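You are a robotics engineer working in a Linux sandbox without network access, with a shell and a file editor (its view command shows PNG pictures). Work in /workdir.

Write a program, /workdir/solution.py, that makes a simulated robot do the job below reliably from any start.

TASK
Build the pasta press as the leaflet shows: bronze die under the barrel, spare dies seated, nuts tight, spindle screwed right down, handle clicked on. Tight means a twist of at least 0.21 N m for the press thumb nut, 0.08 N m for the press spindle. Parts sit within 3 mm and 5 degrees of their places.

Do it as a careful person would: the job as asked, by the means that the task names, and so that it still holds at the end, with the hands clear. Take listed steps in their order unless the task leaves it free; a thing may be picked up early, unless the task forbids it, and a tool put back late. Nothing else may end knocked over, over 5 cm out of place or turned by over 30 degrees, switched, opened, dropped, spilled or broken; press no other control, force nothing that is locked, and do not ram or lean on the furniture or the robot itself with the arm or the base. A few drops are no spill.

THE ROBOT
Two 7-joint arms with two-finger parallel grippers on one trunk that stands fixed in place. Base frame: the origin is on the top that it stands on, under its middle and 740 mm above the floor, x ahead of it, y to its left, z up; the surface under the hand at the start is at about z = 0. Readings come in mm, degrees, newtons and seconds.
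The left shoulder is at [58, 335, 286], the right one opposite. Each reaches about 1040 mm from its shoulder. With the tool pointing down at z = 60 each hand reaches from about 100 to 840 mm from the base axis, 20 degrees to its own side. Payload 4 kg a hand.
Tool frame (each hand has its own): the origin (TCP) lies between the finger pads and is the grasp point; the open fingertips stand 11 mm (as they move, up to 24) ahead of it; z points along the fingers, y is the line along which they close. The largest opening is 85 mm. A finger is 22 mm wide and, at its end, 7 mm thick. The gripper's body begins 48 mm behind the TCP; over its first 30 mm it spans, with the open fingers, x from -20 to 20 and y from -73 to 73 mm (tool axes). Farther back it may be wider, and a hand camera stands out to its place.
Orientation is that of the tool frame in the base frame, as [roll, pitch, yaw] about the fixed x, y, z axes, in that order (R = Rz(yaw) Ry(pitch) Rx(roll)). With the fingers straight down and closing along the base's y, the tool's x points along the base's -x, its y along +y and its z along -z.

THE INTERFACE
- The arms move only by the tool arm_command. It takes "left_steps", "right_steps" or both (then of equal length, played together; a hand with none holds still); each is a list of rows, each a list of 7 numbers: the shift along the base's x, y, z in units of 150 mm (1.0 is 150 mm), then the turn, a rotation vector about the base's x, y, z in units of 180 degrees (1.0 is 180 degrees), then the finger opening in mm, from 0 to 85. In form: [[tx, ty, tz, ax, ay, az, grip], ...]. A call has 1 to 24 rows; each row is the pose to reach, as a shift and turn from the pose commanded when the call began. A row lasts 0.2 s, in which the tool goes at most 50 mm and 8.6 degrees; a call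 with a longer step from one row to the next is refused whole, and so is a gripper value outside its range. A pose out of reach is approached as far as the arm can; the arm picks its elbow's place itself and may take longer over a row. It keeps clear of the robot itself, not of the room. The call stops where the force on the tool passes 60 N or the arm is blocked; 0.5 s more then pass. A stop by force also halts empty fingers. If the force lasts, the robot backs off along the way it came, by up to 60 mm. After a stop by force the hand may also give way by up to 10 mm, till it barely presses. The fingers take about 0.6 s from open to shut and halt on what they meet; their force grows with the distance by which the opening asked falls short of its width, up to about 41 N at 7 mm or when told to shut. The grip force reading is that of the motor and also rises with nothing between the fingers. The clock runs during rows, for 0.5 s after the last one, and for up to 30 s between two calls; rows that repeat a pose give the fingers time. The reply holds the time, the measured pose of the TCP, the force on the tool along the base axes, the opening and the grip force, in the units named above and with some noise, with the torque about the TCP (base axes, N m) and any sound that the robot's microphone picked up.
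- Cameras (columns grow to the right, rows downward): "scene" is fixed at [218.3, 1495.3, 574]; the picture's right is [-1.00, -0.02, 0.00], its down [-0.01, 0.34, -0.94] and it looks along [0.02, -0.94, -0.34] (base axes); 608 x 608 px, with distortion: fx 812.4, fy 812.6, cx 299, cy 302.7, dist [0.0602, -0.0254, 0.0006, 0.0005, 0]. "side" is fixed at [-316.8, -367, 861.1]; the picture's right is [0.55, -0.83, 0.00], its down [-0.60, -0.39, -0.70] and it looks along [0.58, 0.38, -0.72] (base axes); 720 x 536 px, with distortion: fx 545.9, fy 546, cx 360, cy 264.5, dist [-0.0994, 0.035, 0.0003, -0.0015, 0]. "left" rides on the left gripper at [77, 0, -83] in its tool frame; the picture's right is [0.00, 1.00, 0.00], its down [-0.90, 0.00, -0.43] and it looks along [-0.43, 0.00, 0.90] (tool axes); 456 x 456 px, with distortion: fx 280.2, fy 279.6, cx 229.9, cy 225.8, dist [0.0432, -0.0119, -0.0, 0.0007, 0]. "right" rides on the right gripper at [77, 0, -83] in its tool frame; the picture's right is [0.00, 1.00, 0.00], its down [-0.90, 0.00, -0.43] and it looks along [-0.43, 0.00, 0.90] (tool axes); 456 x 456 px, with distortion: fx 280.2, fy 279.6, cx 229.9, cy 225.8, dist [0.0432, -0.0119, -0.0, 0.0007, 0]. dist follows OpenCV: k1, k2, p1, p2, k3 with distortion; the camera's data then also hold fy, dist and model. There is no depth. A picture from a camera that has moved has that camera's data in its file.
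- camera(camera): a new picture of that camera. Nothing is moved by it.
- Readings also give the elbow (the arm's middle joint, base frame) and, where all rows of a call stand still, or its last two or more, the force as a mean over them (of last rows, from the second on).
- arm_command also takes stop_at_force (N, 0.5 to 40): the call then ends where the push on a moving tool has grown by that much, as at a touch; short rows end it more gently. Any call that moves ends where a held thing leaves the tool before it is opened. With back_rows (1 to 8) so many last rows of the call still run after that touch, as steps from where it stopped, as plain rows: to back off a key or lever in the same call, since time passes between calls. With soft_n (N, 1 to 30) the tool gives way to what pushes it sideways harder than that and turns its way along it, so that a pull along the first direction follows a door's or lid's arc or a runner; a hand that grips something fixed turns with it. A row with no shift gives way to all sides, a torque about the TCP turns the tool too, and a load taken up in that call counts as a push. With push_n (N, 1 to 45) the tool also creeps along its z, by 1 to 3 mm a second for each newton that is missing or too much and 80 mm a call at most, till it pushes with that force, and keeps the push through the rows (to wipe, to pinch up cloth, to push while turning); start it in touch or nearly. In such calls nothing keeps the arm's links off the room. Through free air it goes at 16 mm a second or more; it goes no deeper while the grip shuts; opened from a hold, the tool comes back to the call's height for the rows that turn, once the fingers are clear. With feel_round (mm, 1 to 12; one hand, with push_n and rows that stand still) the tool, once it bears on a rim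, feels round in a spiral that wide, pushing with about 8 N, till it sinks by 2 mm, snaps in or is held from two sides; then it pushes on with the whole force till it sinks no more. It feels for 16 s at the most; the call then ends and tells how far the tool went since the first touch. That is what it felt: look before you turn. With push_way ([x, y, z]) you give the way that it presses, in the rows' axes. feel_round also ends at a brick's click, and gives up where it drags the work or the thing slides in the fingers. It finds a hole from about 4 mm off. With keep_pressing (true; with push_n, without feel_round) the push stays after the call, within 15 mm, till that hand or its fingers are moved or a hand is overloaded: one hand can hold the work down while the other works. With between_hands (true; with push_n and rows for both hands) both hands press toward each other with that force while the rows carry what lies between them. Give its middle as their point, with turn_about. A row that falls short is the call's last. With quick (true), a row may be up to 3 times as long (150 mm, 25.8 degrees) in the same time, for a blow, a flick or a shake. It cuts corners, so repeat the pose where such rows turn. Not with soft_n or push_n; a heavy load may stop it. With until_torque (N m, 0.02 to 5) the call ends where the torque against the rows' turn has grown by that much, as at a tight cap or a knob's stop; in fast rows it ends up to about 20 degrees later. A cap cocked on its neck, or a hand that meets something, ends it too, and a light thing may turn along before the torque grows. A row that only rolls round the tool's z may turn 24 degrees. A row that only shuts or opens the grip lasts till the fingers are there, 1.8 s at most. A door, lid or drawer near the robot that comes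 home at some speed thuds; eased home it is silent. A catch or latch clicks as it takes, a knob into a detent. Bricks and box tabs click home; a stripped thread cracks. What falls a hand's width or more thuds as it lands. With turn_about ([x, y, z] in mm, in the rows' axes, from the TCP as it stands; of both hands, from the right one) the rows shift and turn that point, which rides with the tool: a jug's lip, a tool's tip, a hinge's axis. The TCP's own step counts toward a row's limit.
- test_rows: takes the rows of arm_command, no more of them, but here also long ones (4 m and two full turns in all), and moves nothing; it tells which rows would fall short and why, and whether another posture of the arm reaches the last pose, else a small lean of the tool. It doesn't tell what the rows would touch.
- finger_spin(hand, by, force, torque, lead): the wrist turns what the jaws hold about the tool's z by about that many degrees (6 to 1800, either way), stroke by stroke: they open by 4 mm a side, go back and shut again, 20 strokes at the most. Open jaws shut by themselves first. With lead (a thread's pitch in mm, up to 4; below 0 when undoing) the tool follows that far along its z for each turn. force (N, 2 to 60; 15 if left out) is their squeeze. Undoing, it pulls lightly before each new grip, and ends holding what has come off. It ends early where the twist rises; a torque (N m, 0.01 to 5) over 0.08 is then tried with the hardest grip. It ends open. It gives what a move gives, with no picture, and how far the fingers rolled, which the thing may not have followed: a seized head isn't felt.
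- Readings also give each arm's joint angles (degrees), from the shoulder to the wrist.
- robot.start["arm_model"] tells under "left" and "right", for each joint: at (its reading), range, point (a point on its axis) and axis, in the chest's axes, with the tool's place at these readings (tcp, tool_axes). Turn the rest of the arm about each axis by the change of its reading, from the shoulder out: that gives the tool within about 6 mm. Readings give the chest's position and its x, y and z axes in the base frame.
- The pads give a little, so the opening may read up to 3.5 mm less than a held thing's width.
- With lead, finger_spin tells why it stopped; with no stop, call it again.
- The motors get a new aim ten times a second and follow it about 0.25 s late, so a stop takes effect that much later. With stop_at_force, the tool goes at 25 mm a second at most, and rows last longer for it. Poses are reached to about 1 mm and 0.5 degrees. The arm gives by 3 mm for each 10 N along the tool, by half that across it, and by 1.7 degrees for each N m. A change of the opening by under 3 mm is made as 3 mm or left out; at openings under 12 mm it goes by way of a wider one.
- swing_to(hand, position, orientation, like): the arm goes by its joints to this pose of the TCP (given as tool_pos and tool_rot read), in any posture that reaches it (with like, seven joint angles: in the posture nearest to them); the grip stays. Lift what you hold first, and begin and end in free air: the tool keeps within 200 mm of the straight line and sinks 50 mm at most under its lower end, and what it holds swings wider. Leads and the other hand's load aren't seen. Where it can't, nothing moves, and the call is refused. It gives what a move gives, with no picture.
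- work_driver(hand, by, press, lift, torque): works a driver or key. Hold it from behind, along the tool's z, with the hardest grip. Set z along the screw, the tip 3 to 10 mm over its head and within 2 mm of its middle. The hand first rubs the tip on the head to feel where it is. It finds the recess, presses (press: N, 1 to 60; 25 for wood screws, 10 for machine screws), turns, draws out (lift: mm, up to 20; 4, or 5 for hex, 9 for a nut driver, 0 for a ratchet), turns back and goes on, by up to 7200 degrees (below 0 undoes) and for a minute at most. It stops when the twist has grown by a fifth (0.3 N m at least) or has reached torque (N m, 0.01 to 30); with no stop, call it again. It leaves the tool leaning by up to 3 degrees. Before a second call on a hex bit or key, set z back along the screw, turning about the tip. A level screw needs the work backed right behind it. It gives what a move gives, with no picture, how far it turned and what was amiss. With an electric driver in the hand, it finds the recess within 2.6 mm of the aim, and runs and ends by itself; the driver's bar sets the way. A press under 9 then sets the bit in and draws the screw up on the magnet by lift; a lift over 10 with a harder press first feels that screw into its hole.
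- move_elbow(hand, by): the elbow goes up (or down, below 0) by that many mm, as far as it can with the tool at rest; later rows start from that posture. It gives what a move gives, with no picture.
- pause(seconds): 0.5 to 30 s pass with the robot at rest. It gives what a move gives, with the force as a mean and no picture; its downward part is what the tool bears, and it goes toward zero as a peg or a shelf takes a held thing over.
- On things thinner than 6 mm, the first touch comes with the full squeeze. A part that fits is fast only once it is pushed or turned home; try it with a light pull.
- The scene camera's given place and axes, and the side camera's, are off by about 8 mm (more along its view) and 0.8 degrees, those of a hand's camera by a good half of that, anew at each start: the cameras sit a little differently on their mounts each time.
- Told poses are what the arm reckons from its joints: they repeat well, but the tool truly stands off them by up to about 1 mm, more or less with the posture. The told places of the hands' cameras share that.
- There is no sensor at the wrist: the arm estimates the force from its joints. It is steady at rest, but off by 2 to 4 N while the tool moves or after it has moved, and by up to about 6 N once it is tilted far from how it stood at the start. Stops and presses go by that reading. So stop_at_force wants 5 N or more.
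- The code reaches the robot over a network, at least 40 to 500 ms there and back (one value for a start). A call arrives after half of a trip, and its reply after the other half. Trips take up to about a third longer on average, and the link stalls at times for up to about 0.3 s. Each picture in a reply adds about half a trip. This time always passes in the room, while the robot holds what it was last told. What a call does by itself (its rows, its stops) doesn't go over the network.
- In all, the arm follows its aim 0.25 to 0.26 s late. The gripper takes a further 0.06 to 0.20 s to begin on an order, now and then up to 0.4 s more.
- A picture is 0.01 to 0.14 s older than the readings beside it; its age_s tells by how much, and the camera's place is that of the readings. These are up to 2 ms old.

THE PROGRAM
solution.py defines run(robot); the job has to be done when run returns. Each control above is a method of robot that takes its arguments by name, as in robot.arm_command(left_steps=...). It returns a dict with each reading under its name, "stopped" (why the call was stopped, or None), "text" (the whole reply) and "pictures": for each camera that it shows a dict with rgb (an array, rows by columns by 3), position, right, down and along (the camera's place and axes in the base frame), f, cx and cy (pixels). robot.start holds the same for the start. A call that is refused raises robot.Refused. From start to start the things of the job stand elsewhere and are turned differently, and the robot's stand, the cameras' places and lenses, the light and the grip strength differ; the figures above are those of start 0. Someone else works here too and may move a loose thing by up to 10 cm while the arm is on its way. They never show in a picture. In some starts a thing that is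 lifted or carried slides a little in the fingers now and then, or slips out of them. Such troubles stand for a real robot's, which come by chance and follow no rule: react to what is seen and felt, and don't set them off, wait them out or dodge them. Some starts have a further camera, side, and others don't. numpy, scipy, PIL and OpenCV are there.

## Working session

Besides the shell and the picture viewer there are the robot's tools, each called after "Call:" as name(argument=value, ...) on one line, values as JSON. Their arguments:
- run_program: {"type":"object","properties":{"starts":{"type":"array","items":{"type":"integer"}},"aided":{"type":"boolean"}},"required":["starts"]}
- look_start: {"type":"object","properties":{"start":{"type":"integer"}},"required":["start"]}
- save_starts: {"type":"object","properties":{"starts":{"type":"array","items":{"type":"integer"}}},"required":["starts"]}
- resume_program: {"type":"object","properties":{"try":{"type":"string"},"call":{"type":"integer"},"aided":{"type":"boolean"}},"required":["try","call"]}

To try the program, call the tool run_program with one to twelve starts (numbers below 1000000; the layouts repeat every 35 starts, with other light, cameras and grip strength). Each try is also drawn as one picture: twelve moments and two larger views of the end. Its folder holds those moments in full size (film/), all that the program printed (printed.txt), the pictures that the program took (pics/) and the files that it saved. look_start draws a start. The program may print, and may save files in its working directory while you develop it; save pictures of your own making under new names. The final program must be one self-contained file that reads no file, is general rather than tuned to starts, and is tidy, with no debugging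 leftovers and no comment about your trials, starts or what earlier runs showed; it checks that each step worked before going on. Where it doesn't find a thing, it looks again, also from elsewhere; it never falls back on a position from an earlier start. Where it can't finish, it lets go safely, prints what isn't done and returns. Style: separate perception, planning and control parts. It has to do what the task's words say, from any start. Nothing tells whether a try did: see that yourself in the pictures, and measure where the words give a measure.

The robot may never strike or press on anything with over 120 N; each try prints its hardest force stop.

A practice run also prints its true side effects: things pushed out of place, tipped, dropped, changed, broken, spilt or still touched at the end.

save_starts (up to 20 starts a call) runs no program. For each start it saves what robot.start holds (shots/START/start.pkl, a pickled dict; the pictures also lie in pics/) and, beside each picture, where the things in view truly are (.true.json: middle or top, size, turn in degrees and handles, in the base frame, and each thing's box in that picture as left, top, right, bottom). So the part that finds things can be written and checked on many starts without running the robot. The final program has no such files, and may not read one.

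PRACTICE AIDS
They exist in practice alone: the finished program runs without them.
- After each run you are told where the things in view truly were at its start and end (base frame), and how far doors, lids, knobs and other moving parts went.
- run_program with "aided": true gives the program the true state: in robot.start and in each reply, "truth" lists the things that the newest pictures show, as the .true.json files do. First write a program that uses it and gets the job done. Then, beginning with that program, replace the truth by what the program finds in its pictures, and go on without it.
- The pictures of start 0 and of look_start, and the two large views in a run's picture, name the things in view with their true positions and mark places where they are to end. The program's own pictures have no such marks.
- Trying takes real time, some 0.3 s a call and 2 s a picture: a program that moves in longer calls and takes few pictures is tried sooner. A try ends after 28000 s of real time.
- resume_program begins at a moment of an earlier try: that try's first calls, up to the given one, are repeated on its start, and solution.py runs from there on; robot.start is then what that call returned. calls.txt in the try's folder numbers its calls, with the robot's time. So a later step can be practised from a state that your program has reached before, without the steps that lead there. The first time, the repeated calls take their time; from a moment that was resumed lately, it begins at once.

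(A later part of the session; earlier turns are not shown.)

```bash
cd /workdir && cat src/50_planning* src/55_transfer*
```

```text
# ======================================================================================
# Planning: arm postures, clearances and routes
# ======================================================================================

class Kinematics:
    """One arm's chain.  Postures keep joint 3 near zero, so the elbow stands upright."""

    def __init__(self, model, chest):
        self.at = np.array(model["at"], float)
        self.range = np.array(model["range"], float)
        self.points = carry(chest, model["point"])
        self.axes = unit(np.array(model["axis"], float)) @ chest[:3, :3].T
        tool = shift(*model["tcp"])
        tool[:3, :3] = Rotation.from_matrix(np.array(model["tool_axes"]).T).as_matrix()
        self.tool = chest @ tool
        self.shoulder = self.points[1]
        self.upper = np.linalg.norm(self.points[3] - self.points[1])
        self.fore = np.linalg.norm(self.points[5] - self.points[3])
        self.wrist = carry(inverse(self.tool), self.points[5])

    def forward(self, joints):
        """Tool poses, joint points and joint axes for rows of joint angles."""
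        joints = np.atleast_2d(joints)
        pose = np.tile(np.eye(4), (len(joints), 1, 1))
        points, axes = np.zeros((2, len(joints), 7, 3))
        for i, (point, axis) in enumerate(zip(self.points, self.axes)):
            points[:, i] = pose[:, :3, :3] @ point + pose[:, :3, 3]
            axes[:, i] = pose[:, :3, :3] @ axis
            angle = np.radians(joints[:, i] - self.at[i])[:, None, None]
            skew = np.cross(np.eye(3), axis)
            step = np.tile(np.eye(4), (len(joints), 1, 1))
            step[:, :3, :3] += np.sin(angle) * skew + (1 - np.cos(angle)) * (skew @ skew)
            step[:, :3, 3] = point - step[:, :3, :3] @ point
            pose = pose @ step
        return pose @ self.tool, points, axes

    def refine(self, joints, poses, free, rounds):
        """Damped least squares on the free joints; also tells which poses were reached."""
        joints = np.array(joints, float)
        for _ in range(rounds + 1):
            tools, points, axes = self.forward(joints)
            turns = Rotation.from_matrix(poses[:, :3, :3] @ tools[:, :3, :3].transpose(0, 2, 1))
            error = np.c_[(poses[:, :3, 3] - tools[:, :3, 3]) / 1000, turns.as_rotvec()]
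            slope = np.concatenate([np.cross(axes, tools[:, None, :3, 3] - points) / 1000, axes],
                                   axis=2) * np.array(free)[:, None]
            normal = slope.transpose(0, 2, 1) @ slope + 1e-5 * np.eye(6)
            step = (slope @ np.linalg.solve(normal, error[..., None]))[..., 0]
            joints += np.degrees(np.clip(step, -0.4, 0.4))
        return joints, np.linalg.norm(error * [1, 1, 1, 0.2, 0.2, 0.2], axis=1) < 1e-3

    def postures(self, poses, twist=0.0):
        """Joint angles for tool poses, with joint 3 at `twist`; NaN where out of reach."""
        poses = np.array(poses)
        arm = poses[:, :3, :3] @ self.wrist + poses[:, :3, 3] - self.shoulder
        length = np.linalg.norm(arm, axis=1)
        bend = np.arccos(np.clip((length ** 2 - self.upper ** 2 - self.fore ** 2)
                                 / (2 * self.upper * self.fore), -0.9, 0.995))
        lead = np.arctan2(self.fore * np.sin(bend), self.upper + self.fore * np.cos(bend))
        joints = np.zeros((len(poses), 7))
        joints[:, 0] = np.degrees(np.arctan2(arm[:, 1], arm[:, 0])) * np.sign(self.axes[0, 2])
        joints[:, 1] = np.degrees(np.arccos(arm[:, 2] / length) - lead)
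        joints[:, 2] = twist
        joints[:, 3] = np.degrees(bend)
        tools, _, axes = self.forward(joints)
        pitch = unit(np.cross(np.cross(axes[:, 4], axes[:, 5]), axes[:, 4]))
        frame = np.stack([np.cross(pitch, axes[:, 4]), pitch, axes[:, 4]], axis=2)
        left = frame.transpose(0, 2, 1) @ poses[:, :3, :3] @ tools[:, :3, :3].transpose(0, 2, 1) @ frame
        roll = np.degrees(np.arctan2(left[:, 1, 2], left[:, 0, 2]))
        flip = np.abs(roll) > 120
        joints[:, 4] = wrap(roll + 180 * flip)
        joints[:, 5] = np.degrees(np.arccos(np.clip(left[:, 2, 2], -1, 1))) * np.where(flip, -1, 1)
        spin = np.degrees(np.arctan2(left[:, 2, 1], -left[:, 2, 0])) + 180 * flip
        joints[:, 6] = spin * np.sign(np.sum(axes[:, 4] * axes[:, 6], axis=1))
        joints, reached = self.refine(joints, poses, [1, 1, 0, 1, 1, 1, 1], 7)
        joints = wrap(joints)
        joints[~(reached & self.allows(joints))] = np.nan
        return joints

    def follow(self, joints, poses):
        """The postures through which the arm goes from `joints` along poses; None if it can't."""
        path = []
        for pose in poses:
            (joints,), (reached,) = self.refine([joints], pose[None], np.ones(7), 2)
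            if not (reached and self.allows(joints, 0.5)):
                return None
            path.append(joints)

    def allows(self, joints, share=1.0):
        margin = share * np.array([8, 5, 8, 4, 8, 4, 8])
        margin_low = margin + share * np.array([0, 0, 0, 12, 0, 0, 0])
        return ((joints > self.range[:, 0] + margin_low) & (joints < self.range[:, 1] - margin)).all(axis=-1)

    def strain(self, joints):
        """How near postures come to the joints' ends, a straight wrist or a straight elbow."""
        spare = np.minimum(joints - self.range[:, 0], self.range[:, 1] - joints)
        return (ramp(spare, 30, 5).sum(axis=-1) + ramp(np.abs(joints[..., 5]), 30, 5)
                + ramp(joints[..., 3], 45, 15)) * 2 + np.abs(joints[..., 4]) / 100

    def bodies(self, joints):
        """The foot, upper arm, forearm and wrist in one posture."""
        (tool,), (points,), _ = self.forward(joints)
        return [Body(FOOT, shift(*points[0, :2])), Body(UPPER_ARM, frame_along(points[1], points[3])),
                Body(FOREARM, frame_along(points[3], points[5])), Body(WRIST, tool)]

    def limbs(self, joints):
        """Tool poses, and the middles of balls that fill the upper arm, forearm and wrist."""
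        tools, points, axes = self.forward(joints)
        corners = points[:, [1, 3, 5, 6]]
        balls = [corners[:, i] + share * (corners[:, i + 1] - corners[:, i])
                 for i, shares in enumerate([(0.4, 0.6, 0.8), (0.2, 0.4, 0.6, 0.8), (0, 0.3)])
                 for share in shares]
        balls += [points[:, 3] + side * axes[:, 3] for side in (-25, 25)]
        return tools, np.stack(balls, axis=1)


LIMB_RADIUS = 48.0
LIMB_ROOM = 12.0
MARGIN = 20.0           # that the hand and its load keep on their way
TWISTS = (0.0, -25.0, 25.0, -50.0, 50.0)
WINDOW_FRAME = 12.0     # how far the window's frame stands out from the right wall


def viewpoint(camera, target, distance_, yaw, lean):
    """The tool pose from which its camera has the target in the clear part of its picture."""
    sight = carry(camera, unit(np.array([0, -0.25, 1])) * distance_)
    return tool_pose(target, yaw, lean) @ shift(*-sight)


def straight(start, end, step=12.0, angle=5.0):
    """Poses on the straight way from one pose to another, without the first."""
    count = int(max(1, np.ceil(distance(start, end) / step), np.ceil(angle_between(start, end) / angle)))
    vector, offset = turn_of(end @ inverse(start)), end[:3, 3] - start[:3, 3]
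    return [moved(turned_about(start, vector * i / count, start[:3, 3]), offset * i / count)
            for i in range(1, count + 1)]


class Obstacles:
    """Everything that one arm has to keep clear of, as points and as bounding planes."""

    def __init__(self, scene, robot_points, own_foot, without=()):
        others = np.concatenate([body.points for body in scene.bodies if body not in without]
                                + [robot_points])
        self.cloud = np.concatenate([others, own_foot])
        self.tall = others[others[:, 2] > 90]
        self.right_wall, self.far_wall = scene.right_wall, scene.far_wall

    def clearance(self, shape, pose, enough):
        """The gap between a shape and the nearest obstacle, counted up to `enough`."""
        middle = carry(pose, shape.middle)
        near = self.cloud[np.sum((self.cloud - middle) ** 2, axis=1) < (shape.radius + enough) ** 2]
        near = carry(inverse(pose), near)
        near = near[((near > shape.low - enough) & (near < shape.high + enough)).all(axis=1)]
        gap = shape.distance(near).min() if len(near) else enough
        hull = carry(pose, shape.hull)
        return min(gap, enough, hull[:, 1].min() - self.right_wall, self.far_wall - hull[:, 0].max())

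    def limb_clearance(self, balls):
        balls = balls.reshape(-1, 3)
        wall = self.right_wall + WINDOW_FRAME * (balls[:, 0] < 300)
        gap = min((balls[:, 1] - wall).min(), self.far_wall - balls[:, 0].max(), balls[:, 2].min())
        return min(gap, spatial.distance.cdist(balls, self.tall).min()) - LIMB_RADIUS


class Router:
    """Finds ways for one arm, with its hand and load, among obstacles."""

    def __init__(self, kinematics, obstacles, opening, load=None):
        self.kinematics, self.obstacles = kinematics, obstacles
        self.shapes = [(hand(opening).whole, np.eye(4))] + ([load] if load else [])

    def clearance(self, tool, enough):
        return min(self.obstacles.clearance(shape, tool @ grip, enough) for shape, grip in self.shapes)

    def height(self, tool):
        return min(carry(tool @ grip, shape.hull)[:, 2].min() for shape, grip in self.shapes)

    def stances(self, tools, room):
        """For each tool pose with so much room: its index and a posture that reaches it."""
        twists = [self.kinematics.postures(tools, twist) for twist in TWISTS]
        for index, tool in enumerate(tools):
            postures = [option[index] for option in twists if not np.isnan(option[index, 0])]
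            if postures and self.clearance(tool, room) >= room:
                for posture in postures:
                    if self.obstacles.limb_clearance(self.kinematics.limbs(posture)[1]) > LIMB_ROOM:
                        yield index, posture
                        break

    def free(self, start, end):
        """Whether a swing between two postures is clear; near its ends less room will do."""
        ends = self.kinematics.forward([start, end])[0]
        count = 2 + int(max(np.abs(end - start).max() / 4, distance(*ends) / 15))
        tools, balls = self.kinematics.limbs(np.linspace(start, end, count))
        chord = unit(ends[1, :3, 3] - ends[0, :3, 3])
        stray = np.linalg.norm(np.cross(tools[:, :3, 3] - ends[0, :3, 3], chord), axis=1)
        if stray.max() > 150 or tools[:, 2, 3].min() < ends[:, 2, 3].min() - 35:
            return False
        end_gaps = [self.obstacles.limb_clearance(balls[i]) for i in (0, -1)]
        if self.obstacles.limb_clearance(balls) < min(LIMB_ROOM, min(end_gaps)) - 5:
            return False
        end_gaps = [min(self.clearance(end, MARGIN), self.height(end)) for end in ends]
        for i in np.argsort(np.abs(np.arange(count) - count / 2)):
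            need = min([MARGIN] + [gap - 1.5 + 0.15 * distance(tools[i], end)
                                   for gap, end in zip(end_gaps, ends)])
            if self.height(tools[i]) < need or self.clearance(tools[i], MARGIN) < need:
                return False
        return True

    def roomy(self, joints):
        (tool,), balls = self.kinematics.limbs(joints)
        return self.obstacles.limb_clearance(balls) > LIMB_ROOM and \
            min(self.height(tool), self.clearance(tool, MARGIN)) >= MARGIN

    def lifted(self, joints, height):
        """The posture with the tool raised to a height, and drawn in or out if it has to be."""
        tool = self.kinematics.forward(joints)[0][0]
        if tool[2, 3] > height - 20:
            return joints
        outward = unit((tool[:3, 3] - self.kinematics.shoulder) * [1, 1, 0])
        options = self.kinematics.postures(
            [moved(tool, outward * out + Z * (height - tool[2, 3])) for out in (0, -50, 60, -110, 130)],
            joints[2])
        for option in options:
            if np.abs(option - joints).max() < 100 and \
                    self.obstacles.limb_clearance(self.kinematics.limbs(option)[1]) > LIMB_ROOM:
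                return option
        return None

    def exits(self, joints):
        """Roomy postures to which the arm can swing from a tight spot, the tool kept as it points."""
        tool = self.kinematics.forward(joints)[0][0]
        poses = [moved(tool, carry(turn(Z * angle), (out, 0, up)))
                 for out, up in ((110, 60), (70, 15), (160, 120), (170, 30)) for angle in range(0, 360, 30)]
        options = [option for option in self.kinematics.postures(poses, joints[2])
                   if np.abs(option - joints).max() < 70 and self.roomy(option)]
        options.sort(key=lambda option: -self.clearance(self.kinematics.forward(option)[0][0], 70))
        return list(itertools.islice((option for option in options if self.free(joints, option)), 2))

    def ways(self, start, goal):
        """Ways to try between two postures, the simplest first."""
        yield [start, goal]
        for height in (200, 290, 370, 450):
            a, b, c = (self.lifted(posture, height) for posture in (start, goal, (start + goal) / 2))
            for way in ([a], [b], [c], [a, b], [a, c, b]):
                if all(posture is not None for posture in way):
                    yield [start] + way + [goal]

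    def detours(self, start, goal):
        ends = list(itertools.product([start] + self.exits(start), [goal] + self.exits(goal)))
        for a, b in ends[1:]:
            for way in self.ways(a, b):
                yield [start] + way + [goal]
        random = np.random.default_rng(0)
        for a, b in itertools.islice(itertools.cycle(ends), 90):
            c, d = (self.lifted(end, random.uniform(150, 450)) for end in (a, b))
            middle = (a + b) / 2 + random.normal(0, [20, 15, 0, 20, 25, 20, 50])
            if c is not None and d is not None and self.kinematics.allows(middle):
                yield [start, a, c, middle, d, b, goal]

    def route(self, start, goal):
        """Postures to swing through from start to goal, or None."""
        known = {}

        def clear(a, b):
            key = a.tobytes() + b.tobytes()
            if key not in known:
                known[key] = a is b or ((b is goal or self.roomy(b)) and self.free(a, b))
            return known[key]

        for way in itertools.chain(self.ways(start, goal), self.detours(start, goal)):
            if all(clear(a, b) for a, b in zip(way, way[1:])):
                return [b for a, b in zip(way, way[1:]) if a is not b]
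        return None


# ======================================================================================
# Planning: the leaflet's steps, grips, and ways straight down to a part or its place
# ======================================================================================

class Step:
    """Where a part goes in the base's frame, and the part (`mate`) that guides it there.

    It meets its mate `entry` above its place, and is let go `slide` above it.
    """

    def __init__(self, kind, at, mate, entry, slide=0.0):
        self.kind, self.place, self.mate, self.entry, self.slide = kind, shift(*at), mate, entry, slide


def on_rods(kind, level, xs=(-ROD_X, ROD_X), slide=0.0):
    return [Step(kind, (x, ROD_Y, level), "base", ROD_TOP - level, slide) for x in xs]


DIES = ("white die", "red die", "bronze die")
PLATE_TOP = SLAB + 62 + 12
DIE_FLOOR = PLATE_TOP - 5
BRIDGE_TOP = PLATE_TOP + 100 + 12
PISTON_TOP = DIE_FLOOR + 15 + 75
STEPS = [
    Step("white die", (-SEAT_X, SEAT_Y, SLAB), "base", 4),
    Step("red die", (SEAT_X, SEAT_Y, SLAB), "base", 4),
    Step("dish", (0, ROD_Y, SLAB), "base", 4),
    *on_rods("short column", SLAB),
    *on_rods("die plate", SLAB + 62, [0], slide=16),
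    Step("bronze die", (0, ROD_Y, DIE_FLOOR), "die plate", 5),
    Step("barrel", (0, ROD_Y, PLATE_TOP), "bronze die", 10),
    Step("piston", (0, ROD_Y, DIE_FLOOR + 15), "barrel", PLATE_TOP + 64 - DIE_FLOOR - 15),
    *on_rods("long column", PLATE_TOP),
    *on_rods("bridge", BRIDGE_TOP - 12, [0]),
    *on_rods("nut", BRIDGE_TOP),
    Step("spindle", (0, ROD_Y, PISTON_TOP), "bridge", BRIDGE_TOP + 10 - PISTON_TOP),
    Step("handle", (0, ROD_Y, PISTON_TOP + 84), "spindle", 12),
]


class Grip:
    """The tool's pose in a part's frame: `point` lies between the pads, `depth` behind the tips."""

    def __init__(self, width, point, depth=0.0, lean=0.0, yaw=0.0, play=14.0, cost=0.0):
        self.width, self.opening, self.cost = width, width + play, cost
        self.pose = tool_pose(point, yaw, lean) @ shift(z=depth - fingertip(width))


def leaning_grips(width, height, leans, depths):
    """Grips across a round part, either way round; the deeper and the less they lean, the better."""
    return [Grip(width, Z * height, depth, side * lean,
                 cost=lean / 15 + (side < 0) + (depths[0] - depth) / 2)
            for lean in leans for side in (1, -1) for depth in depths]


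SIDEWAYS = (40, 50, 65, 80, 90)
SLIGHTLY = (15, 28, 40)
GRIPS = {
    **dict.fromkeys(DIES, [Grip(40, Z * 6)]),
    "dish": [Grip(3, (-11, side * 26.5, 9), lean=-5, play=17) for side in (1, -1)],
    "short column": leaning_grips(20, 48, SIDEWAYS, (12, 6, 1)),
    "die plate": [Grip(56, (24, 0, 4.5), lean=-2)],
    "barrel": [Grip(46, Z * 38)],
    "piston": [Grip(18, Z * 58)],
    "long column": [Grip(16, Z * 78)],
    "bridge": [Grip(36, Z * 3)],
    "nut": [Grip(28, Z * 3)],
    "spindle": [Grip(28, Z * 66)] + leaning_grips(28, 75, SIDEWAYS, (10, 6, 3)),
    "handle": [Grip(28, Z * 8)],
}
# Further grips, which only serve to stand a part up or to put it where there is more room.
SHIFTING_GRIPS = {
    **dict.fromkeys(DIES, leaning_grips(40, 10, SLIGHTLY, (4, 1))),
    "dish": [Grip(56, Z * 12, 3, lean, cost=abs(lean) / 15) for lean in (0, 20, -20, 35, -35)],
    "short column": [Grip(20, Z * 40)] + leaning_grips(20, 48, SLIGHTLY[:2], (10,)),
    "die plate": [Grip(56, Z * 7, 1, lean, cost=abs(lean) / 15) for lean in (0, 20, -20)],
    "barrel": leaning_grips(46, 46, SLIGHTLY + SIDEWAYS[1:], (12, 6)),
    "piston": leaning_grips(18, 48, SLIGHTLY + SIDEWAYS[1:], (10, 5, 0)),
    "long column": leaning_grips(16, 80, SLIGHTLY + SIDEWAYS[1:], (6, 0, -2)),
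    "bridge": [Grip(36, Z * 7, 1, lean, cost=abs(lean) / 15) for lean in (20, -20)],
    "nut": leaning_grips(28, 10, SLIGHTLY, (4, 1)),
    "spindle": [],
    "handle": leaning_grips(28, 18, SLIGHTLY, (8,)),
}
BARS = ("dish", "die plate", "bridge", "handle")


def twins(kind):
    """The poses that leave a part looking the same."""
    turns = [turn(Z * yaw) for yaw in range(0, 360, 180 if kind in BARS else 15)]
    return turns + [upended(kind) @ pose for pose in turns if "column" in kind]


PICK_RISE = 70.0    # of the hover above a part
PLACE_RISE = 45.0   # of the hover above the entry of a place


class Reach:
    """A way straight down to a tool pose: from `top`, taken in `posture`, by way of a hover."""

    def __init__(self, tool, rise, posture, merit):
        self.tool, self.posture, self.merit = tool, posture, merit
        self.top = self.hover = raised(tool, rise)


class Reacher:
    """Finds the ways straight down on which one arm takes or leaves a part."""

    def __init__(self, kinematics, obstacles, kind):
        self.kinematics, self.obstacles, self.kind = kinematics, obstacles, kind

    def room(self, grip, tool, heights):
        """How good the room round the hand is at heights above a pose; None if it is too little."""
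        opened, tips, upper = hand(grip.opening), 6.0, 12.0
        for height in heights:
            tips = self.obstacles.clearance(opened.tips, raised(tool, height), tips)
            upper = self.obstacles.clearance(opened.upper, raised(tool, height), upper)
            if tips < 1.0 or upper < 3.0:
                return None
        return tips + upper

    def postures(self, start, poses):
        path = self.kinematics.follow(start, poses)
        if path is not None and self.obstacles.limb_clearance(self.kinematics.limbs(path)[1]) > LIMB_ROOM:
            return path
        return None

    def heighten(self, reach, grip):
        """Begin a reach where the hand and the part are well clear of everything."""
        router = Router(self.kinematics, self.obstacles, grip.opening, (SHAPES[self.kind], inverse(grip.pose)))
        for height in range(0, 240, 20):
            top = raised(reach.hover, height)
            if not self.room(grip, top, [0]):
                return
            if router.clearance(top, MARGIN) >= MARGIN:
                path = self.postures(reach.posture, straight(reach.hover, top, 30))
                if path is not None:
                    reach.top, reach.posture = top, path[-1]
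                return

    def best(self, grip, tools, rise):
        """The reach to one of the tool poses with the most room and the least strain, or None."""
        tools = [tool for tool in tools if carry(tool, hand(grip.width).whole.hull)[:, 2].min() > 1.2]
        hovers, options = [raised(tool, rise) for tool in tools], []
        for twist in TWISTS if tools else ():
            low, high = np.split(self.kinematics.postures(tools + hovers, twist), 2)
            strain = self.kinematics.strain(low) + self.kinematics.strain(high) + abs(twist) / 12
            options += [(strain[i], i, high[i]) for i in np.nonzero(np.abs(low - high).max(axis=1) < 70)[0]]
        best, rooms = None, {}
        for strain, i, posture in sorted(options, key=lambda option: option[0]):
            if best and best.merit > 17 - strain:
                break
            if i not in rooms:
                rooms[i] = self.room(grip, tools[i], np.linspace(0, rise, 2 + int(rise / 18)))
            if rooms[i] and (not best or rooms[i] - strain > best.merit) and \
                    self.postures(posture, [hovers[i]] + straight(hovers[i], tools[i], 30)) is not None:
                best = Reach(tools[i], rise, posture, rooms[i] - strain)
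        if best:
            self.heighten(best, grip)
        return best

    def to_part(self, grip, pose):
        """The reach to the part as it lies, or is to lie, on the table."""
        tools = [pose @ twin @ grip.pose for twin in twins(self.kind)]
        return self.best(grip, [tool for tool in tools if abs(tool[2, 1]) < 0.1 and tool[2, 2] < -0.4],
                         PICK_RISE)

    def to_place(self, grip, step, base):
        place = raised(base.pose @ step.place, step.slide)
        tools = [place @ twin @ grip.pose for twin in twins(self.kind) if twin[2, 2] > 0]
        return self.best(grip, tools, step.entry - step.slide + PLACE_RISE)


def free_spots(scene, part):
    """Upright poses on the open table for a part, those with much room and near to it first."""
    grid = level_grid(np.arange(200, 560, 20), np.arange(scene.right_wall + 150, 450, 20), 0).reshape(-1, 3)
    others = np.concatenate([body.points for body in scene.bodies if body is not part])
    room = spatial.cKDTree(others[:, :2]).query(grid[:, :2])[0] - np.hypot(*part.shape.high[:2])
    from_feet = np.hypot(grid[:, 0] - 58, np.abs(grid[:, 1]) - 335)
    merit = np.minimum(room, 80) + np.minimum(from_feet, 300) / 2 - np.linalg.norm(grid - part.middle, axis=1) / 15
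    chosen = []
    for index in np.argsort(-merit):
        if len(chosen) < 4 and room[index] > 25 and \
                all(np.linalg.norm(grid[index] - spot) > 80 for spot in chosen):
            chosen.append(grid[index])
    yaws = (60, 0, 120) if part.kind in BARS else (0,)
    return [planar(*spot, yaw_of(part.pose) + yaw) for spot in chosen for yaw in yaws]
```

```bash
cd /workdir && cat src/60_control* src/65_crew* src/70_scout* src/80_builder*
```

```text
# ======================================================================================
# Control: the arms
# ======================================================================================

class Trouble(Exception):
    """A step that did not work out."""


def pose_from_reading(position, angles):
    pose = shift(*position)
    pose[:3, :3] = Rotation.from_euler("xyz", angles, degrees=True).as_matrix()
    return pose


def floats(values):
    return [float(value) for value in values]


class Link:
    """The robot, with its newest readings."""

    def __init__(self, robot):
        self.robot = robot
        self.readings = dict(robot.start)
        self.Refused = robot.Refused

    def call(self, control, **arguments):
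        reply = getattr(self.robot, control)(**arguments)
        self.readings.update(reply)
        return reply


class Arm:
    """One arm: its readings, its commanded pose (`aim`) and the moves that it can make."""

    def __init__(self, link, name):
        self.link, self.name = link, name
        start = link.robot.start
        chest = shift(*start["chest position"])
        chest[:3, :3] = Rotation.from_matrix(np.array(start["chest axes"]).T).as_matrix()
        self.kinematics = Kinematics(start["arm_model"][name], chest)
        self.aim = self.pose
        self.opening = min(85.0, self.gap)
        self.mount = Mount(start["pictures"][name])
        self.camera = inverse(self.pose) @ View(start["pictures"][name], self.mount, []).told
        self.home = None        # the posture in which it rests
        self.reach = None       # the way straight down that the hand is on
        self.grasp = None       # the grip that the fingers are set for,
        self.part = None        # what they hold,
        self.hold = None        # and its pose in the tool's frame

    def reading(self, name):
        return np.array(self.link.readings[f"{self.name}_{name}"], float)

    @property
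    def pose(self):
        return pose_from_reading(self.reading("tool_pos"), self.reading("tool_rot"))

    @property
    def joints(self):
        return self.reading("joint angles")

    @property
    def gap(self):
        return float(self.reading("finger_gap"))

    @property
    def holding(self):
        """Whether the fingers are shut on something as wide as their grip."""
        return self.opening == 0 and max(0.8, self.grasp.width - 5) < self.gap < self.grasp.width + 4

    @property
    def force(self):
        return self.reading("ft_force")

    def bodies(self, joints=None):
        """The foot, the limbs and the hand, now or in another posture."""
        tool = self.pose if joints is None else self.kinematics.forward(joints)[0][0]
        return self.kinematics.bodies(self.joints if joints is None else joints) + \
            [Body(hand(self.gap).whole, tool)]

    def rows(self, poses):
        return [floats([*(pose[:3, 3] - self.aim[:3, 3]) / 150,
                        *turn_of(pose @ inverse(self.aim)) / 180, self.opening]) for pose in poses]

    def run(self, poses, **options):
        """Go through poses, a row each; the last reply tells whether that was stopped."""
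        for first in range(0, len(poses), 24):
            batch = poses[first:first + 24]
            reply = self.link.call("arm_command", **{f"{self.name}_steps": self.rows(batch)}, **options)
            self.aim = batch[-1]
            if reply["stopped"] or distance(self.aim, self.pose) > 8 or "push_n" in options:
                self.aim = self.pose
            if reply["stopped"]:
                break
        return reply

    def move(self, goal, step=30.0, rest=0, **options):
        return self.run(straight(self.aim, goal, step, 7.5) + [goal] * rest, **options)

    def settle(self, goal):
        """Go to a pose and make up for what the arm stands off it."""
        self.move(goal, step=15)
        for _ in range(3):
            pose = self.pose
            DEV.settles.append((self.name, _, pose[:3, 3] - goal[:3, 3], turn_of(pose @ inverse(goal))))  # dev
            if distance(goal, pose) < 0.3 and angle_between(goal, pose) < 0.15:
                break
            self.move(goal @ inverse(pose) @ self.aim)

    def lower(self, depths, force=6.0, **options):
        """Go straight down, a row for each depth; tells whether something was met on the way."""
        return bool(self.run([raised(self.aim, -depth) for depth in depths],
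                             stop_at_force=force, **options)["stopped"])

    def grip(self, opening):
        self.opening = float(np.clip(opening, 0, 85))
        return self.run([self.aim])

    def swing(self, joints, goal=None):
        """Go by the joints to a posture; False if the arm refuses to."""
        goal = self.kinematics.forward(joints)[0][0] if goal is None else goal
        angles = Rotation.from_matrix(goal[:3, :3]).as_euler("xyz", degrees=True)
        try:
            reply = self.link.call("swing_to", hand=self.name, position=floats(goal[:3, 3]),
                                   orientation=floats(angles), like=floats(joints))
        except self.link.Refused:
            return False
        self.aim = goal if distance(goal, self.pose) < 3 else self.pose
        if reply["stopped"]:
            raise Trouble(f"the {self.name} arm was stopped on its way: {reply['stopped']}")
        return True


class Crew:
    """Both arms, and their ways through the scene.  One works while the other rests."""

    def __init__(self, robot, scene):
        self.link, self.scene = Link(robot), scene
        self.arms = self.left, self.right = Arm(self.link, "left"), Arm(self.link, "right")
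        self.working = set(self.arms)

    def other(self, arm):
        return self.left if arm is self.right else self.right

    def view(self, arm, picture):
        robot = [Body(hand(arm.gap).fingers, arm.pose), TRUNK]
        return View(picture, arm.mount, robot + arm.bodies()[:2] + self.other(arm).bodies())

    def look(self, arm):
        self.link.call("pause", seconds=0.5)
        view = self.view(arm, self.link.call("camera", camera=arm.name)["pictures"][arm.name])
        if arm.part:
            arm.part.pose = arm.pose @ arm.hold
        DEV.snap(self, arm, view)  # dev
        return view

    def obstacles(self, arm, without=(), other_joints=None):
        robot = [body.points for body in (TRUNK, *self.other(arm).bodies(other_joints))]
        return Obstacles(self.scene, np.concatenate(robot), arm.bodies()[0].points, (*without, arm.part))

    def router(self, arm):
        load = (arm.part.shape, arm.hold) if arm.part else None
        return Router(arm.kinematics, self.obstacles(arm), arm.gap, load)

    def engage(self, arm):
        if self.other(arm) in self.working:
            self.rest(self.other(arm))
        self.working.add(arm)

    def swing(self, arm, router, posture, goal):
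        way = router.route(arm.joints, posture)
        return bool(way) and all(arm.swing(joints) for joints in way[:-1]) and arm.swing(posture, goal)

    def reacher(self, arm, part):
        return Reacher(arm.kinematics, self.obstacles(arm, [part], self.other(arm).home), part.kind)

    def hover(self, arm, reach):
        self.engage(arm)
        if not self.swing(arm, self.router(arm), reach.posture, reach.top):
            raise Trouble(f"the {arm.name} arm finds no way")
        arm.reach = reach
        if reach.top is not reach.hover and arm.move(reach.hover, step=15)["stopped"]:
            raise Trouble(f"the {arm.name} hand was stopped")

    def withdraw(self, arm):
        """Go back straight up to where the hand's reach began."""
        if arm.reach:
            stopped = arm.move(raised(arm.aim, arm.reach.top[2, 3] - arm.aim[2, 3]), step=12)["stopped"]
            if stopped:
                raise Trouble(f"the {arm.name} hand was stopped on its way up: {stopped}")
            arm.reach = None

    def travel(self, arm, goals, room):
        """Swing to the first of the tool poses that has room and a clear way."""
        router = self.router(arm)
        for index, posture in itertools.islice(router.stances(goals, room), 4):
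            if self.swing(arm, router, posture, goals[index]):
                return
        raise Trouble(f"the {arm.name} arm finds no way")

    def rest(self, arm):
        """Tuck an arm in beside its own foot, as far outward as the room allows."""
        side = 1 if arm is self.left else -1
        shoulder = shift(*arm.kinematics.shoulder[:2])
        self.travel(arm, [shoulder @ turn(Z * side * angle) @ tool_pose((out, 0, 330), 0)
                          for out in (230, 300) for angle in range(60, -21, -10)], room=20.0)
        arm.home = arm.joints
        self.working.discard(arm)


# ======================================================================================
# Control: looking round
# ======================================================================================

CEILING = Body(Shape([box((120, 760), (-800, 800), (234, 235))], spacing=25), np.eye(4))


class Scout:
    """Takes the hand cameras where they are needed to keep the scene up to date."""

    def __init__(self, crew):
        self.crew, self.scene = crew, crew.scene

    def view(self, arm, target, away, yaw, spread=90):
        """A view of a point on the table from so far away, turned about that way if possible."""
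        options = sorted(itertools.product(np.linspace(-spread, spread, 7), (0, 12, -12, 24, -24, 36)),
                         key=lambda option: abs(option[0]) + 2 * abs(option[1]))
        inward = unit(np.array([400, arm.kinematics.shoulder[1] / 2]) - target)
        self.crew.engage(arm)
        self.crew.travel(arm, [viewpoint(arm.camera, (*target + step * inward, 0), away, yaw + more, lean)
                               for step in (0, 90) for more, lean in options], room=20.0)
        return self.crew.look(arm)

    def sweep(self, yaw=0):
        """Views that cover the whole table."""
        views = []
        for arm, lanes in ((self.crew.left, (1040, 770)), (self.crew.right, (500, 230))):
            for x, lane in ((490, 0), (190, 0), (190, 1), (490, 1)):
                views.append(self.view(arm, np.array([x, self.scene.right_wall + lanes[lane]]), 420, yaw))
        return views

    def circle(self, arm, target, yaws):
        out = heading(target[:2] - arm.kinematics.shoulder[:2])
        return [self.view(arm, target[:2], 380, out + yaw, spread=20) for yaw in yaws]

    def survey(self):
        """Find the walls and all parts, and calibrate the cameras on the way."""
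        crew, scene = self.crew, self.scene
        views = [crew.view(arm, crew.link.robot.start["pictures"][arm.name]) for arm in crew.arms]
        scene.unknown = [CEILING]
        scene.find_walls(views)
        views += self.sweep()
        scene.find_walls(views)
        scene.find_large(views)
        for arm in (crew.right, crew.left):
            views += self.circle(arm, scene.one("base").middle, (-135, -45, 45, 135))
        quality = scene.calibrate(views)
        scene.find_small(scene.table(views), OTHER_KINDS)
        print("survey", round(quality, 2), scene.lacks(GREEN_KINDS + OTHER_KINDS))  # dev
        scene.unknown = []

    def look_again(self, arm, spot):
        """Look round a spot where something has changed, and over the whole table if need be."""
        scene = self.scene
        scene.update(self.circle(arm, spot, (-70, 0, 70)), 2 * LIKELY)
        if scene.lacks(LOOSE_KINDS):
            scene.update(self.sweep(), LIKELY)


# ======================================================================================
# Control: building the press
# ======================================================================================

def descent(total, *marks, pace=5.0):
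    """Depths for the rows of a way down; they are short around the marks."""
    depths = [0.0]
    while depths[-1] < total - 1e-6:
        near = min([abs(mark - depths[-1] - 1.5) for mark in marks] + [99])
        depths.append(min(total, depths[-1] + np.clip((near - 3) / 2, 1, pace)))
    return depths[1:]


class Builder:
    def __init__(self, robot):
        self.scene = Scene()
        self.crew = Crew(robot, self.scene)
        self.scout = Scout(self.crew)

    def plan(self, kind, grips, onward):
        """The best arm, loose part, grip and reach to take a part from which `onward` has a reach."""
        best = None
        for arm, part in itertools.product(self.crew.arms, self.scene.loose(kind)):
            reacher = self.crew.reacher(arm, part)
            for grip in sorted(grips, key=lambda grip: grip.cost):
                bonus = (arm in self.crew.working) * 1.5 - grip.cost
                if best and best[0] > 34 + bonus:
                    break
                pick = reacher.to_part(grip, part.pose)
                place = pick and onward(reacher, grip, part)
                if place and (not best or pick.merit + place.merit + bonus > best[0]):
                    best = pick.merit + place.merit + bonus, arm, part, grip, pick
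        if best: print("  plan", best[1].name, round(best[0], 1), "cost", round(best[3].cost, 1), np.round(best[4].posture))  # dev
        return best and best[1:]

    def to_place(self, step):
        return lambda reacher, grip, _: reacher.to_place(grip, step, self.scene.one("base"))

    def to_free_spot(self, reacher, grip, part):
        return next(filter(None, (reacher.to_part(grip, spot) for spot in free_spots(self.scene, part))), None)

    def pick(self, arm, part, grip, reach):
        arm.grasp = grip
        arm.grip(grip.opening)
        self.crew.hover(arm, reach)
        expected = part.pose
        view = self.crew.look(arm)
        if not self.scene.confirm(part, [view]):
            self.scene.parts.remove(part)
            raise Trouble(f"the {part.kind} is not where it was")
        DEV.draw(view, [part])  # dev
        tool = part.pose @ inverse(expected) @ reach.tool
        arm.move(raised(tool, PICK_RISE))
        if arm.lower(descent(PICK_RISE - 8)):
            raise Trouble(f"the hand met something over the {part.kind}")
        arm.settle(raised(tool, 6))
        if arm.lower(descent(6, 6)):
            raise Trouble(f"the hand met something beside the {part.kind}")
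        arm.grip(0)
        print("    gap", arm.gap, np.round((inverse(tool) @ arm.pose)[:3, 3], 2), arm.force, "t", self.crew.link.readings["time_s"], end=" ")  # dev
        if not arm.holding:
            raise Trouble(f"the fingers missed the {part.kind}")
        offset = (inverse(arm.pose) @ tool)[:3, 3] * [1, 0, 1]
        arm.part, arm.hold = part, shift(*offset) @ inverse(grip.pose)
        self.crew.withdraw(arm)
        print("lifted", arm.gap, arm.force)  # dev

    def release(self, arm):
        arm.grip(arm.grasp.opening)
        arm.part = None

    def place(self, arm, step):
        scene, part, grip = self.scene, arm.part, arm.grasp
        base = scene.one("base")
        reach = self.crew.reacher(arm, part).to_place(grip, step, base)
        if not reach:
            raise Trouble(f"the {part.kind} can't be taken to its place")
        self.crew.hover(arm, reach)
        twin = inverse(raised(base.pose @ step.place, step.slide)) @ reach.tool @ inverse(grip.pose)
        view = self.crew.look(arm)
        scene.follow_press([view])
        scene.follow_held(part, arm.pose, view)
        arm.hold = inverse(arm.pose) @ part.pose
        place = base.pose @ step.place @ twin
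        if step.mate != "base":
            mate = scene.one(step.mate)
            scene.follow_fitted(mate, [view])
            place[:2, 3] = mate.pose[:2, 3]
        DEV.draw(view, [p for p in scene.parts if p.fitted] + [part])  # dev
        tool = place @ inverse(arm.hold)
        arm.settle(raised(tool, step.entry + 4))
        self.crew.look(arm)  # dev
        self.insert(arm, step, tool)
        self.release(arm)
        part.pose, part.fitted = place, True
        arm.move(raised(arm.aim, 55), step=15)
        view = self.crew.look(arm)
        scene.follow_press([view])
        scene.follow_fitted(part, [view])
        DEV.draw(view, [p for p in scene.parts if p.fitted])  # dev
        self.crew.withdraw(arm)

    def insert(self, arm, step, tool):
        for attempt in range(3):
            above = arm.pose[2, 3] - tool[2, 3]
            total = above - step.slide + 5 * (step.slide == 0)
            met = arm.lower(descent(total, above - step.entry, above))
            above = arm.pose[2, 3] - tool[2, 3]
            print("    insert", met, "above", round(above, 1), np.round(arm.pose[:2, 3] - tool[:2, 3], 1), arm.force, arm.reading("wrist_torque"))  # dev
            if not arm.holding:
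                raise Trouble(f"the {step.kind} has slipped out of the fingers")
            if above < step.slide + 2.2:
                return
            reply = arm.run([arm.aim] * 2, push_n=10, feel_round=4, push_way=[0, 0, -1])
            print("    feel", round(arm.pose[2, 3] - tool[2, 3], 1), np.round(arm.pose[:2, 3] - tool[:2, 3], 1))  # dev
        raise Trouble(f"the {step.kind} doesn't go in")

    def put_down(self, arm):
        """Stand the held part on a free spot of the table."""
        part, grip = arm.part, arm.grasp
        reach = self.to_free_spot(self.crew.reacher(arm, part), grip, part)
        if not reach:
            raise Trouble(f"there is no free spot for the {part.kind}")
        self.crew.hover(arm, reach)
        arm.lower(descent(PICK_RISE + 4, PICK_RISE))
        part.pose, part.rest = reach.tool @ inverse(grip.pose), standing_rest(part.kind)
        self.release(arm)
        self.crew.withdraw(arm)

    def shift(self, kind):
        """Put a part that can't be taken to its place as it lies where it can."""
        plan = self.plan(kind, GRIPS[kind] + SHIFTING_GRIPS[kind], self.to_free_spot)
        if not plan:
            raise Trouble(f"no hand can take the {kind}")
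        self.pick(*plan)
        self.put_down(plan[0])

    def mount(self, step):
        print("STEP", step.kind, self.crew.link.readings["time_s"], "call", DEV.calls)  # dev
        for _ in range(3):
            plan = self.plan(step.kind, GRIPS[step.kind], self.to_place(step))
            if plan:
                self.pick(*plan)
                return self.place(plan[0], step)
            self.shift(step.kind)
        raise Trouble(f"no hand can take the {step.kind} to its place")

    def recover(self):
        """Free the hand after a trouble and look at what has become of the things round it."""
        for arm in list(self.crew.working):
            spot = arm.pose[:3, 3]
            print("   recover", arm.name, spot, arm.gap, "t", self.crew.link.readings["time_s"])  # dev
            if arm.part and arm.holding:
                self.crew.withdraw(arm)
                self.put_down(arm)
            elif arm.grasp:
                if arm.part:
                    self.scene.parts.remove(arm.part)
                self.release(arm)
                self.crew.withdraw(arm)
            self.scout.look_again(arm, spot)

    def persist(self, step):
        for _ in range(4):
            try:
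                return self.mount(step)
            except Trouble as trouble:
                print(f"{step.kind}: {trouble}")
                self.recover()
        raise Trouble(f"the {step.kind} could not be fitted")
```

```bash
cd /workdir && for f in build hooks run_a replay ov fake plan_all; do echo "## $f"; cat dev/$f.py; done; ls runs
```

```text
## build
"""build.py RUNFILE [STATEFILE] [NAME=VALUE...] -> dev build;  build.py final -> the final program"""
import glob,sys,base64,zlib,pickle
src=''.join(open(f).read() for f in sorted(glob.glob('/workdir/src/*.py')))
if sys.argv[1]=='final':
    src=''.join(l for l in src.splitlines(True) if not l.rstrip().endswith('# dev'))
else:
    src+='\n\n'+open('/workdir/dev/hooks.py').read()+'\nRESUME=None\nLAST=99\n'
    for a in sys.argv[2:]:
        if '=' in a: src+=a+'\n'
        else:
            raw=open(a,'rb').read(); S=pickle.loads(raw); print('resume at call',S['calls'],'step',S['step'])
            src+='RESUME=%r\n'%base64.b64encode(zlib.compress(raw))
    src+=open(sys.argv[1]).read()
open('/workdir/solution.py','w').write(src)
## hooks
import pickle, time, traceback, os, base64, zlib
import builtins
_out=open('dev.txt','w')
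def print(*a,**k):
    k['file']=_out; builtins.print(*a,**k); _out.flush()
class DEV:
    NAMES={'pasta press base':'base','catch dish':'dish','short press column':'short column','long press column':'long column','press barrel':'barrel','press piston':'piston','press bridge':'bridge','press thumb nut':'nut','press spindle':'spindle'}
    truth=[]; n=0; calls=0; log=[]; settles=[]; crew=None
    @staticmethod
    def snap(crew,arm,view):
        r=crew.link.readings; DEV.truth=r.get('truth') or []; DEV.n+=1
        if isinstance(DEV.truth,dict): DEV.truth=DEV.truth.get('things',[])
        DEV.log.append(dict(n=DEV.n,call=DEV.calls,hand=arm.name,picture=r['pictures'][arm.name],truth=DEV.truth,hold=arm.hold if arm.part else None,held=crew.scene.parts.index(arm.part) if arm.part else None,
            readings={k:v for k,v in r.items() if k not in('pictures','text','truth','arm_model')},parts=DEV.parts(crew.scene),mount=(arm.mount.correction,arm.mount.wood)))
    @staticmethod
    def parts(scene): return [(p.kind,p.pose,p.fitted,RESTS[p.kind].index(p.rest) if p.rest else None) for p in scene.parts]
    @staticmethod
    def error(part):
        T=[t for t in DEV.truth if DEV.NAMES.get(t['name'],t['name'])==part.kind]
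        if not T: return ''
        t=min(T,key=lambda t:np.linalg.norm(part.middle-t['centre']))
        s='err'+str(np.round(part.middle-t['centre'],1))
        if part.kind in BARS+('base',): s+=' yaw%.1f'%(wrap(2*(yaw_of(part.pose)-t['yaw']))/2)
        if t['tilt']: s+=' tilt%s'%t['tilt']
        return s
    @staticmethod
    def draw(v,bodies,scale=2):
        im=cv2.resize(v.image.clip(0,255).astype(np.uint8),None,fx=scale,fy=scale,interpolation=cv2.INTER_CUBIC)
        bodies=list(bodies)+[p for p in DEV.crew.scene.all('base') if len(bodies)>1 and p not in bodies]
        for b in bodies:
            c=Contour(b,v,[o for o in bodies if o is not b])
            for p in c.pixels if len(c) else []:
                q=((p+.5)*scale-.5).round().astype(int); im[q[1]:q[1]+2,q[0]:q[0]+2]=(255,0,255)
        cv2.imwrite('ov%03d.jpg'%DEV.n,im[...,::-1])
    @staticmethod
    def start(robot,RESUME=None):
        call=Link.call
        def counted(self,control,**a):
            try: r=call(self,control,**a)
            except self.Refused as e:
                print('    REFUSED',control,e,{k:np.round(v,1).tolist() for k,v in a.items() if k in('like','position')},self.readings.get(a.get('hand','')+'_joint angles')); raise
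            DEV.calls+=1
            if r.get('sounds') or r.get('sound'): print('    SOUND',DEV.calls,r.get('sounds') or r.get('sound'))
            if r.get('stopped') and ('stop_at_force' not in a or 'left the' in r['stopped']): print('    STOP',DEV.calls,control,r['stopped'][:120].replace('the commanded pose is now the measured one',''))
            for l in r['text'].split('\n'):
                if not l.startswith(('time_s','left_','right_','chest','stopped','truth')) and 'joints allow' not in l and control!='camera' and l.strip(): print('    TEXT',l[:300])
            return r
        Link.call=counted
        if RESUME:
            S=pickle.loads(zlib.decompress(base64.b64decode(RESUME)))
            now=dict(robot.start); robot.start={**S['start'],**{k:v for k,v in now.items() if k!='pictures'}}
            for p in robot.start['pictures'].values(): p['rgb']=np.full((456,456,3),100,np.uint8)
        b=Builder(robot); DEV.crew=b.crew
        if RESUME:
            DEV.calls,DEV.n=S['calls'],S['n']; b.scene.right_wall,b.scene.far_wall=S['walls']
            for k,pose,fitted,rest in S['parts']:
                p=Part(k,pose); p.fitted=fitted; p.rest=None if rest is None else RESTS[k][rest]; b.scene.parts.append(p)
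            for a in b.crew.arms: a.mount.correction,a.mount.wood,a.home,a.camera=S[a.name]
            b.crew.working={a for a in b.crew.arms if a.name in S['working']}
        return b,(S['step'] if RESUME else None)
    @staticmethod
    def save(b,step):
        st={k:v for k,v in b.crew.link.robot.start.items() if k not in('text','truth')}
        st['pictures']={h:{k:v for k,v in st['pictures'][h].items() if k!='rgb'} for h in('left','right')}
        S=dict(start=st,calls=DEV.calls,n=DEV.n,step=step,walls=(b.scene.right_wall,b.scene.far_wall),parts=DEV.parts(b.scene),working=[a.name for a in b.crew.working])
        for a in b.crew.arms: S[a.name]=(a.mount.correction,a.mount.wood,a.home,a.camera)
        pickle.dump(S,open('state%02d.pkl'%step,'wb'))
    @staticmethod
    def end(robot):
        builtins.print(''.join(open('dev.txt').readlines()[-1:])[:200])
        pickle.dump(dict(log=DEV.log,settles=DEV.settles,start=robot.start),open('log.pkl','wb'))
## run_a
def run(robot):
    b,first=DEV.start(robot,RESUME)
    try:
        if first is None:
            b.scout.survey(); first=0
            b.crew.rest(b.crew.left)
            print([(p.kind,p.middle.round().tolist()) for p in b.scene.parts if p.kind in('handle','rack','leaflet')])
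        for i in range(first,min(LAST+1,len(STEPS))):
            DEV.save(b,i)
            b.persist(STEPS[i])
        DEV.save(b,i+1)
    except Exception: traceback.print_exc(file=__import__('sys').stdout)
    finally: DEV.end(robot)
## replay
exec(open('/workdir/dev/logs.py').read()); exec(open('/workdir/dev/fake.py').read())
import warnings; warnings.simplefilter('ignore')
import os; _cwd=os.getcwd(); os.chdir('/tmp'); exec(open('/workdir/dev/hooks.py').read()); os.chdir(_cwd); del print
_L={}
def logof(run):
    if run not in _L: _L[run]=pickle.load(open(f'/workdir/runs/{run}/log.pkl','rb'))
    return _L[run]
def at(run,n):
    """builder (with a fake robot), arm and view at picture n of a run"""
    L=logof(run); e=[x for x in L['log'] if x['n']==n][0] if n>0 else L['log'][n]
    S=pickle.load(open(sorted(glob.glob(f'/workdir/runs/{run}/state*.pkl'))[0],'rb')) if glob.glob(f'/workdir/runs/{run}/state*.pkl') else None
    f=Fake.__new__(Fake); f.start=dict(L['start']); f.r={**f.start,**e['readings']}; f.k={h:kin_of(f.start,h) for h in('left','right')}; f.log=[]
    b=Builder(f); b.crew.link.readings.update(e['readings']); DEV.crew=b.crew; DEV.truth=e['truth']
    for k,pose,fitted,rest in e['parts']:
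        p=Part(k,pose); p.fitted=fitted; p.rest=None if rest is None else RESTS[k][min(rest,len(RESTS[k])-1)]; b.scene.parts.append(p)
    if S: b.scene.right_wall,b.scene.far_wall=S['walls']
    for a in b.crew.arms:
        a.aim=a.pose; a.opening=a.gap
        if S: a.mount.correction,a.mount.wood,a.home,a.camera=S[a.name]
    arm=getattr(b.crew,e['hand']); arm.mount.correction,arm.mount.wood=e['mount']; b.crew.working={arm}
    if e['held'] is not None: arm.part,arm.hold=b.scene.parts[e['held']],e['hold']
    return b,arm,b.crew.view(arm,e['picture'])
def zoom(v,bodies,point,r=30,sc=6):
    im=overlay(v,bodies,sc,(255,0,255)); m=(im==(255,0,255)).all(-1); im[cv2.dilate(m.astype(np.uint8),np.ones((2,2)))>0]=(255,0,255)
    c=((v.project(point)+.5)*sc).astype(int); im=np.pad(im,((r*sc,r*sc),(r*sc,r*sc),(0,0)))
    return im[c[1]:c[1]+2*r*sc,c[0]:c[0]+2*r*sc]
## ov
import sys,cv2,numpy as np
# ov.py ncols size RUN:idx[:x,y,r] ...
n,size=int(sys.argv[1]),int(sys.argv[2]); ims=[]
for a in sys.argv[3:]:
    p=a.split(':'); im=cv2.imread(f'/workdir/runs/{p[0]}/ov{int(p[1]):03d}.jpg')
    if len(p)>2: x,y,r=map(int,p[2].split(',')); im=im[max(0,y-r):y+r,max(0,x-r):x+r]
    ims.append(cv2.resize(im,(size,size),interpolation=cv2.INTER_AREA))
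while len(ims)%n: ims.append(0*ims[0])
cv2.imwrite('/workdir/view/a.png',np.vstack([np.hstack(ims[i:i+n]) for i in range(0,len(ims),n)]))
## fake
# a kinematic stand-in for the robot, for dry runs of planning code
class Fake:
    class Refused(Exception): pass
    def __init__(s,n):
        s.start=start_of(n); s.r=dict(s.start); s.k={h:kin_of(s.start,h) for h in('left','right')}; s.log=[]
    def set(s,h,j):
        T=s.k[h].forward(j)[0][0]
        s.r[h+'_tool_pos']=T[:3,3]; s.r[h+'_tool_rot']=Rotation.from_matrix(T[:3,:3]).as_euler('xyz',degrees=True); s.r[h+'_joint angles']=np.array(j)
    def swing_to(s,hand,position,orientation,like):
        s.log.append(('swing',hand,np.round(position),np.round(like))); s.set(hand,like); return dict(s.r)
    def camera(s,camera): return dict(s.r)
    def pause(s,seconds): return dict(s.r)
    def arm_command(s,left_steps=None,right_steps=None,**o):
        for h,rows in(('left',left_steps),('right',right_steps)):
            if rows:
                T=pose_from_reading(s.r[h+'_tool_pos'],s.r[h+'_tool_rot'])
                P=[moved(turned_about(T,np.array(r[3:6])*180,T[:3,3]),np.array(r[:3])*150) for r in rows]
                path=s.k[h].follow(s.r[h+'_joint angles'],P)
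                if path is None: print('FAKE: falls short',h)
                else: s.set(h,path[-1])
                s.r[h+'_finger_gap']=rows[-1][6]
        return dict(s.r)
## plan_all
# planning only, on the scenes found in the logs: can every step be planned and routed?
exec(open('/workdir/dev/core.py').read()); exec(open('/workdir/dev/fake.py').read())
class DEV:
    snap=draw=staticmethod(lambda *a:None); error=staticmethod(lambda p:'')
import io,contextlib,warnings; warnings.simplefilter("ignore")
def dry(s):
    parts,rw,fw=pickle.load(open(f'/workdir/dev/scene{s}.pkl','rb'))
    b=Builder(Fake(s)); sc=b.scene; sc.parts=[Part(*p) for p in parts]; sc.right_wall,sc.far_wall=rw,fw
    out=[];t=time.time();stage=''
    for a in b.crew.arms: b.crew.rest(a)
    for st in STEPS:
        try:
            tag=''
            for rep in range(2):
                with contextlib.redirect_stdout(io.StringIO()):
                    plan=b.plan(st.kind,GRIPS[st.kind],b.to_place(st)); direct=bool(plan)
                    if not plan and not rep: plan=b.plan(st.kind,GRIPS[st.kind]+SHIFTING_GRIPS[st.kind],b.to_free_spot)
                if not plan: raise Trouble('no plan'+tag)
                arm,part,grip,reach=plan
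                arm.grip(grip.opening); stage='pick'; b.crew.hover(arm,reach); arm.grip(grip.width); arm.move(reach.top)
                arm.part,arm.hold=part,inverse(grip.pose)
                r2=(b.to_place(st) if direct else b.to_free_spot)(b.crew.reacher(arm,part),grip,part)
                stage='place'; b.crew.hover(arm,r2); arm.grip(grip.opening); arm.move(r2.top); arm.part=None
                tag+=f"{arm.name[0]}{reach.merit:.0f}/{r2.merit:.0f}"+(f"c{grip.cost:.0f}" if grip.cost else '')
                if direct: break
                tag+='>>'; part.pose=r2.tool@inverse(grip.pose)
            out.append(f"{st.kind[:3]}:{tag}")
        except Trouble as e:
            out.append(f"**{st.kind}: {e} {stage}**"); part=[p for p in sc.all(st.kind) if not p.fitted][0]
        part.pose=sc.one('base').pose@st.place; part.fitted=True
        for a in b.crew.arms: a.part=None
    print(s,'%.0fs'%(time.time()-t),len(b.crew.link.robot.log),' '.join(out),flush=True)
if __name__=='__main__':
    from multiprocessing import Pool
    with Pool(2) as P: P.map(dry,[int(a) for a in sys.argv[1:]],1)
003_start4
004_start0
005_start0
006_start0
007_start0
008_start0
009_start24
009_start6
010_start0
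010_start10
010_start2
010_start3
010_start4
010_start5
010_start6
010_start7
011_start0
012_start0
013_start0
013_start2
013_start3
013_start7
014_start0
014_start2
014_start3
014_start7
```

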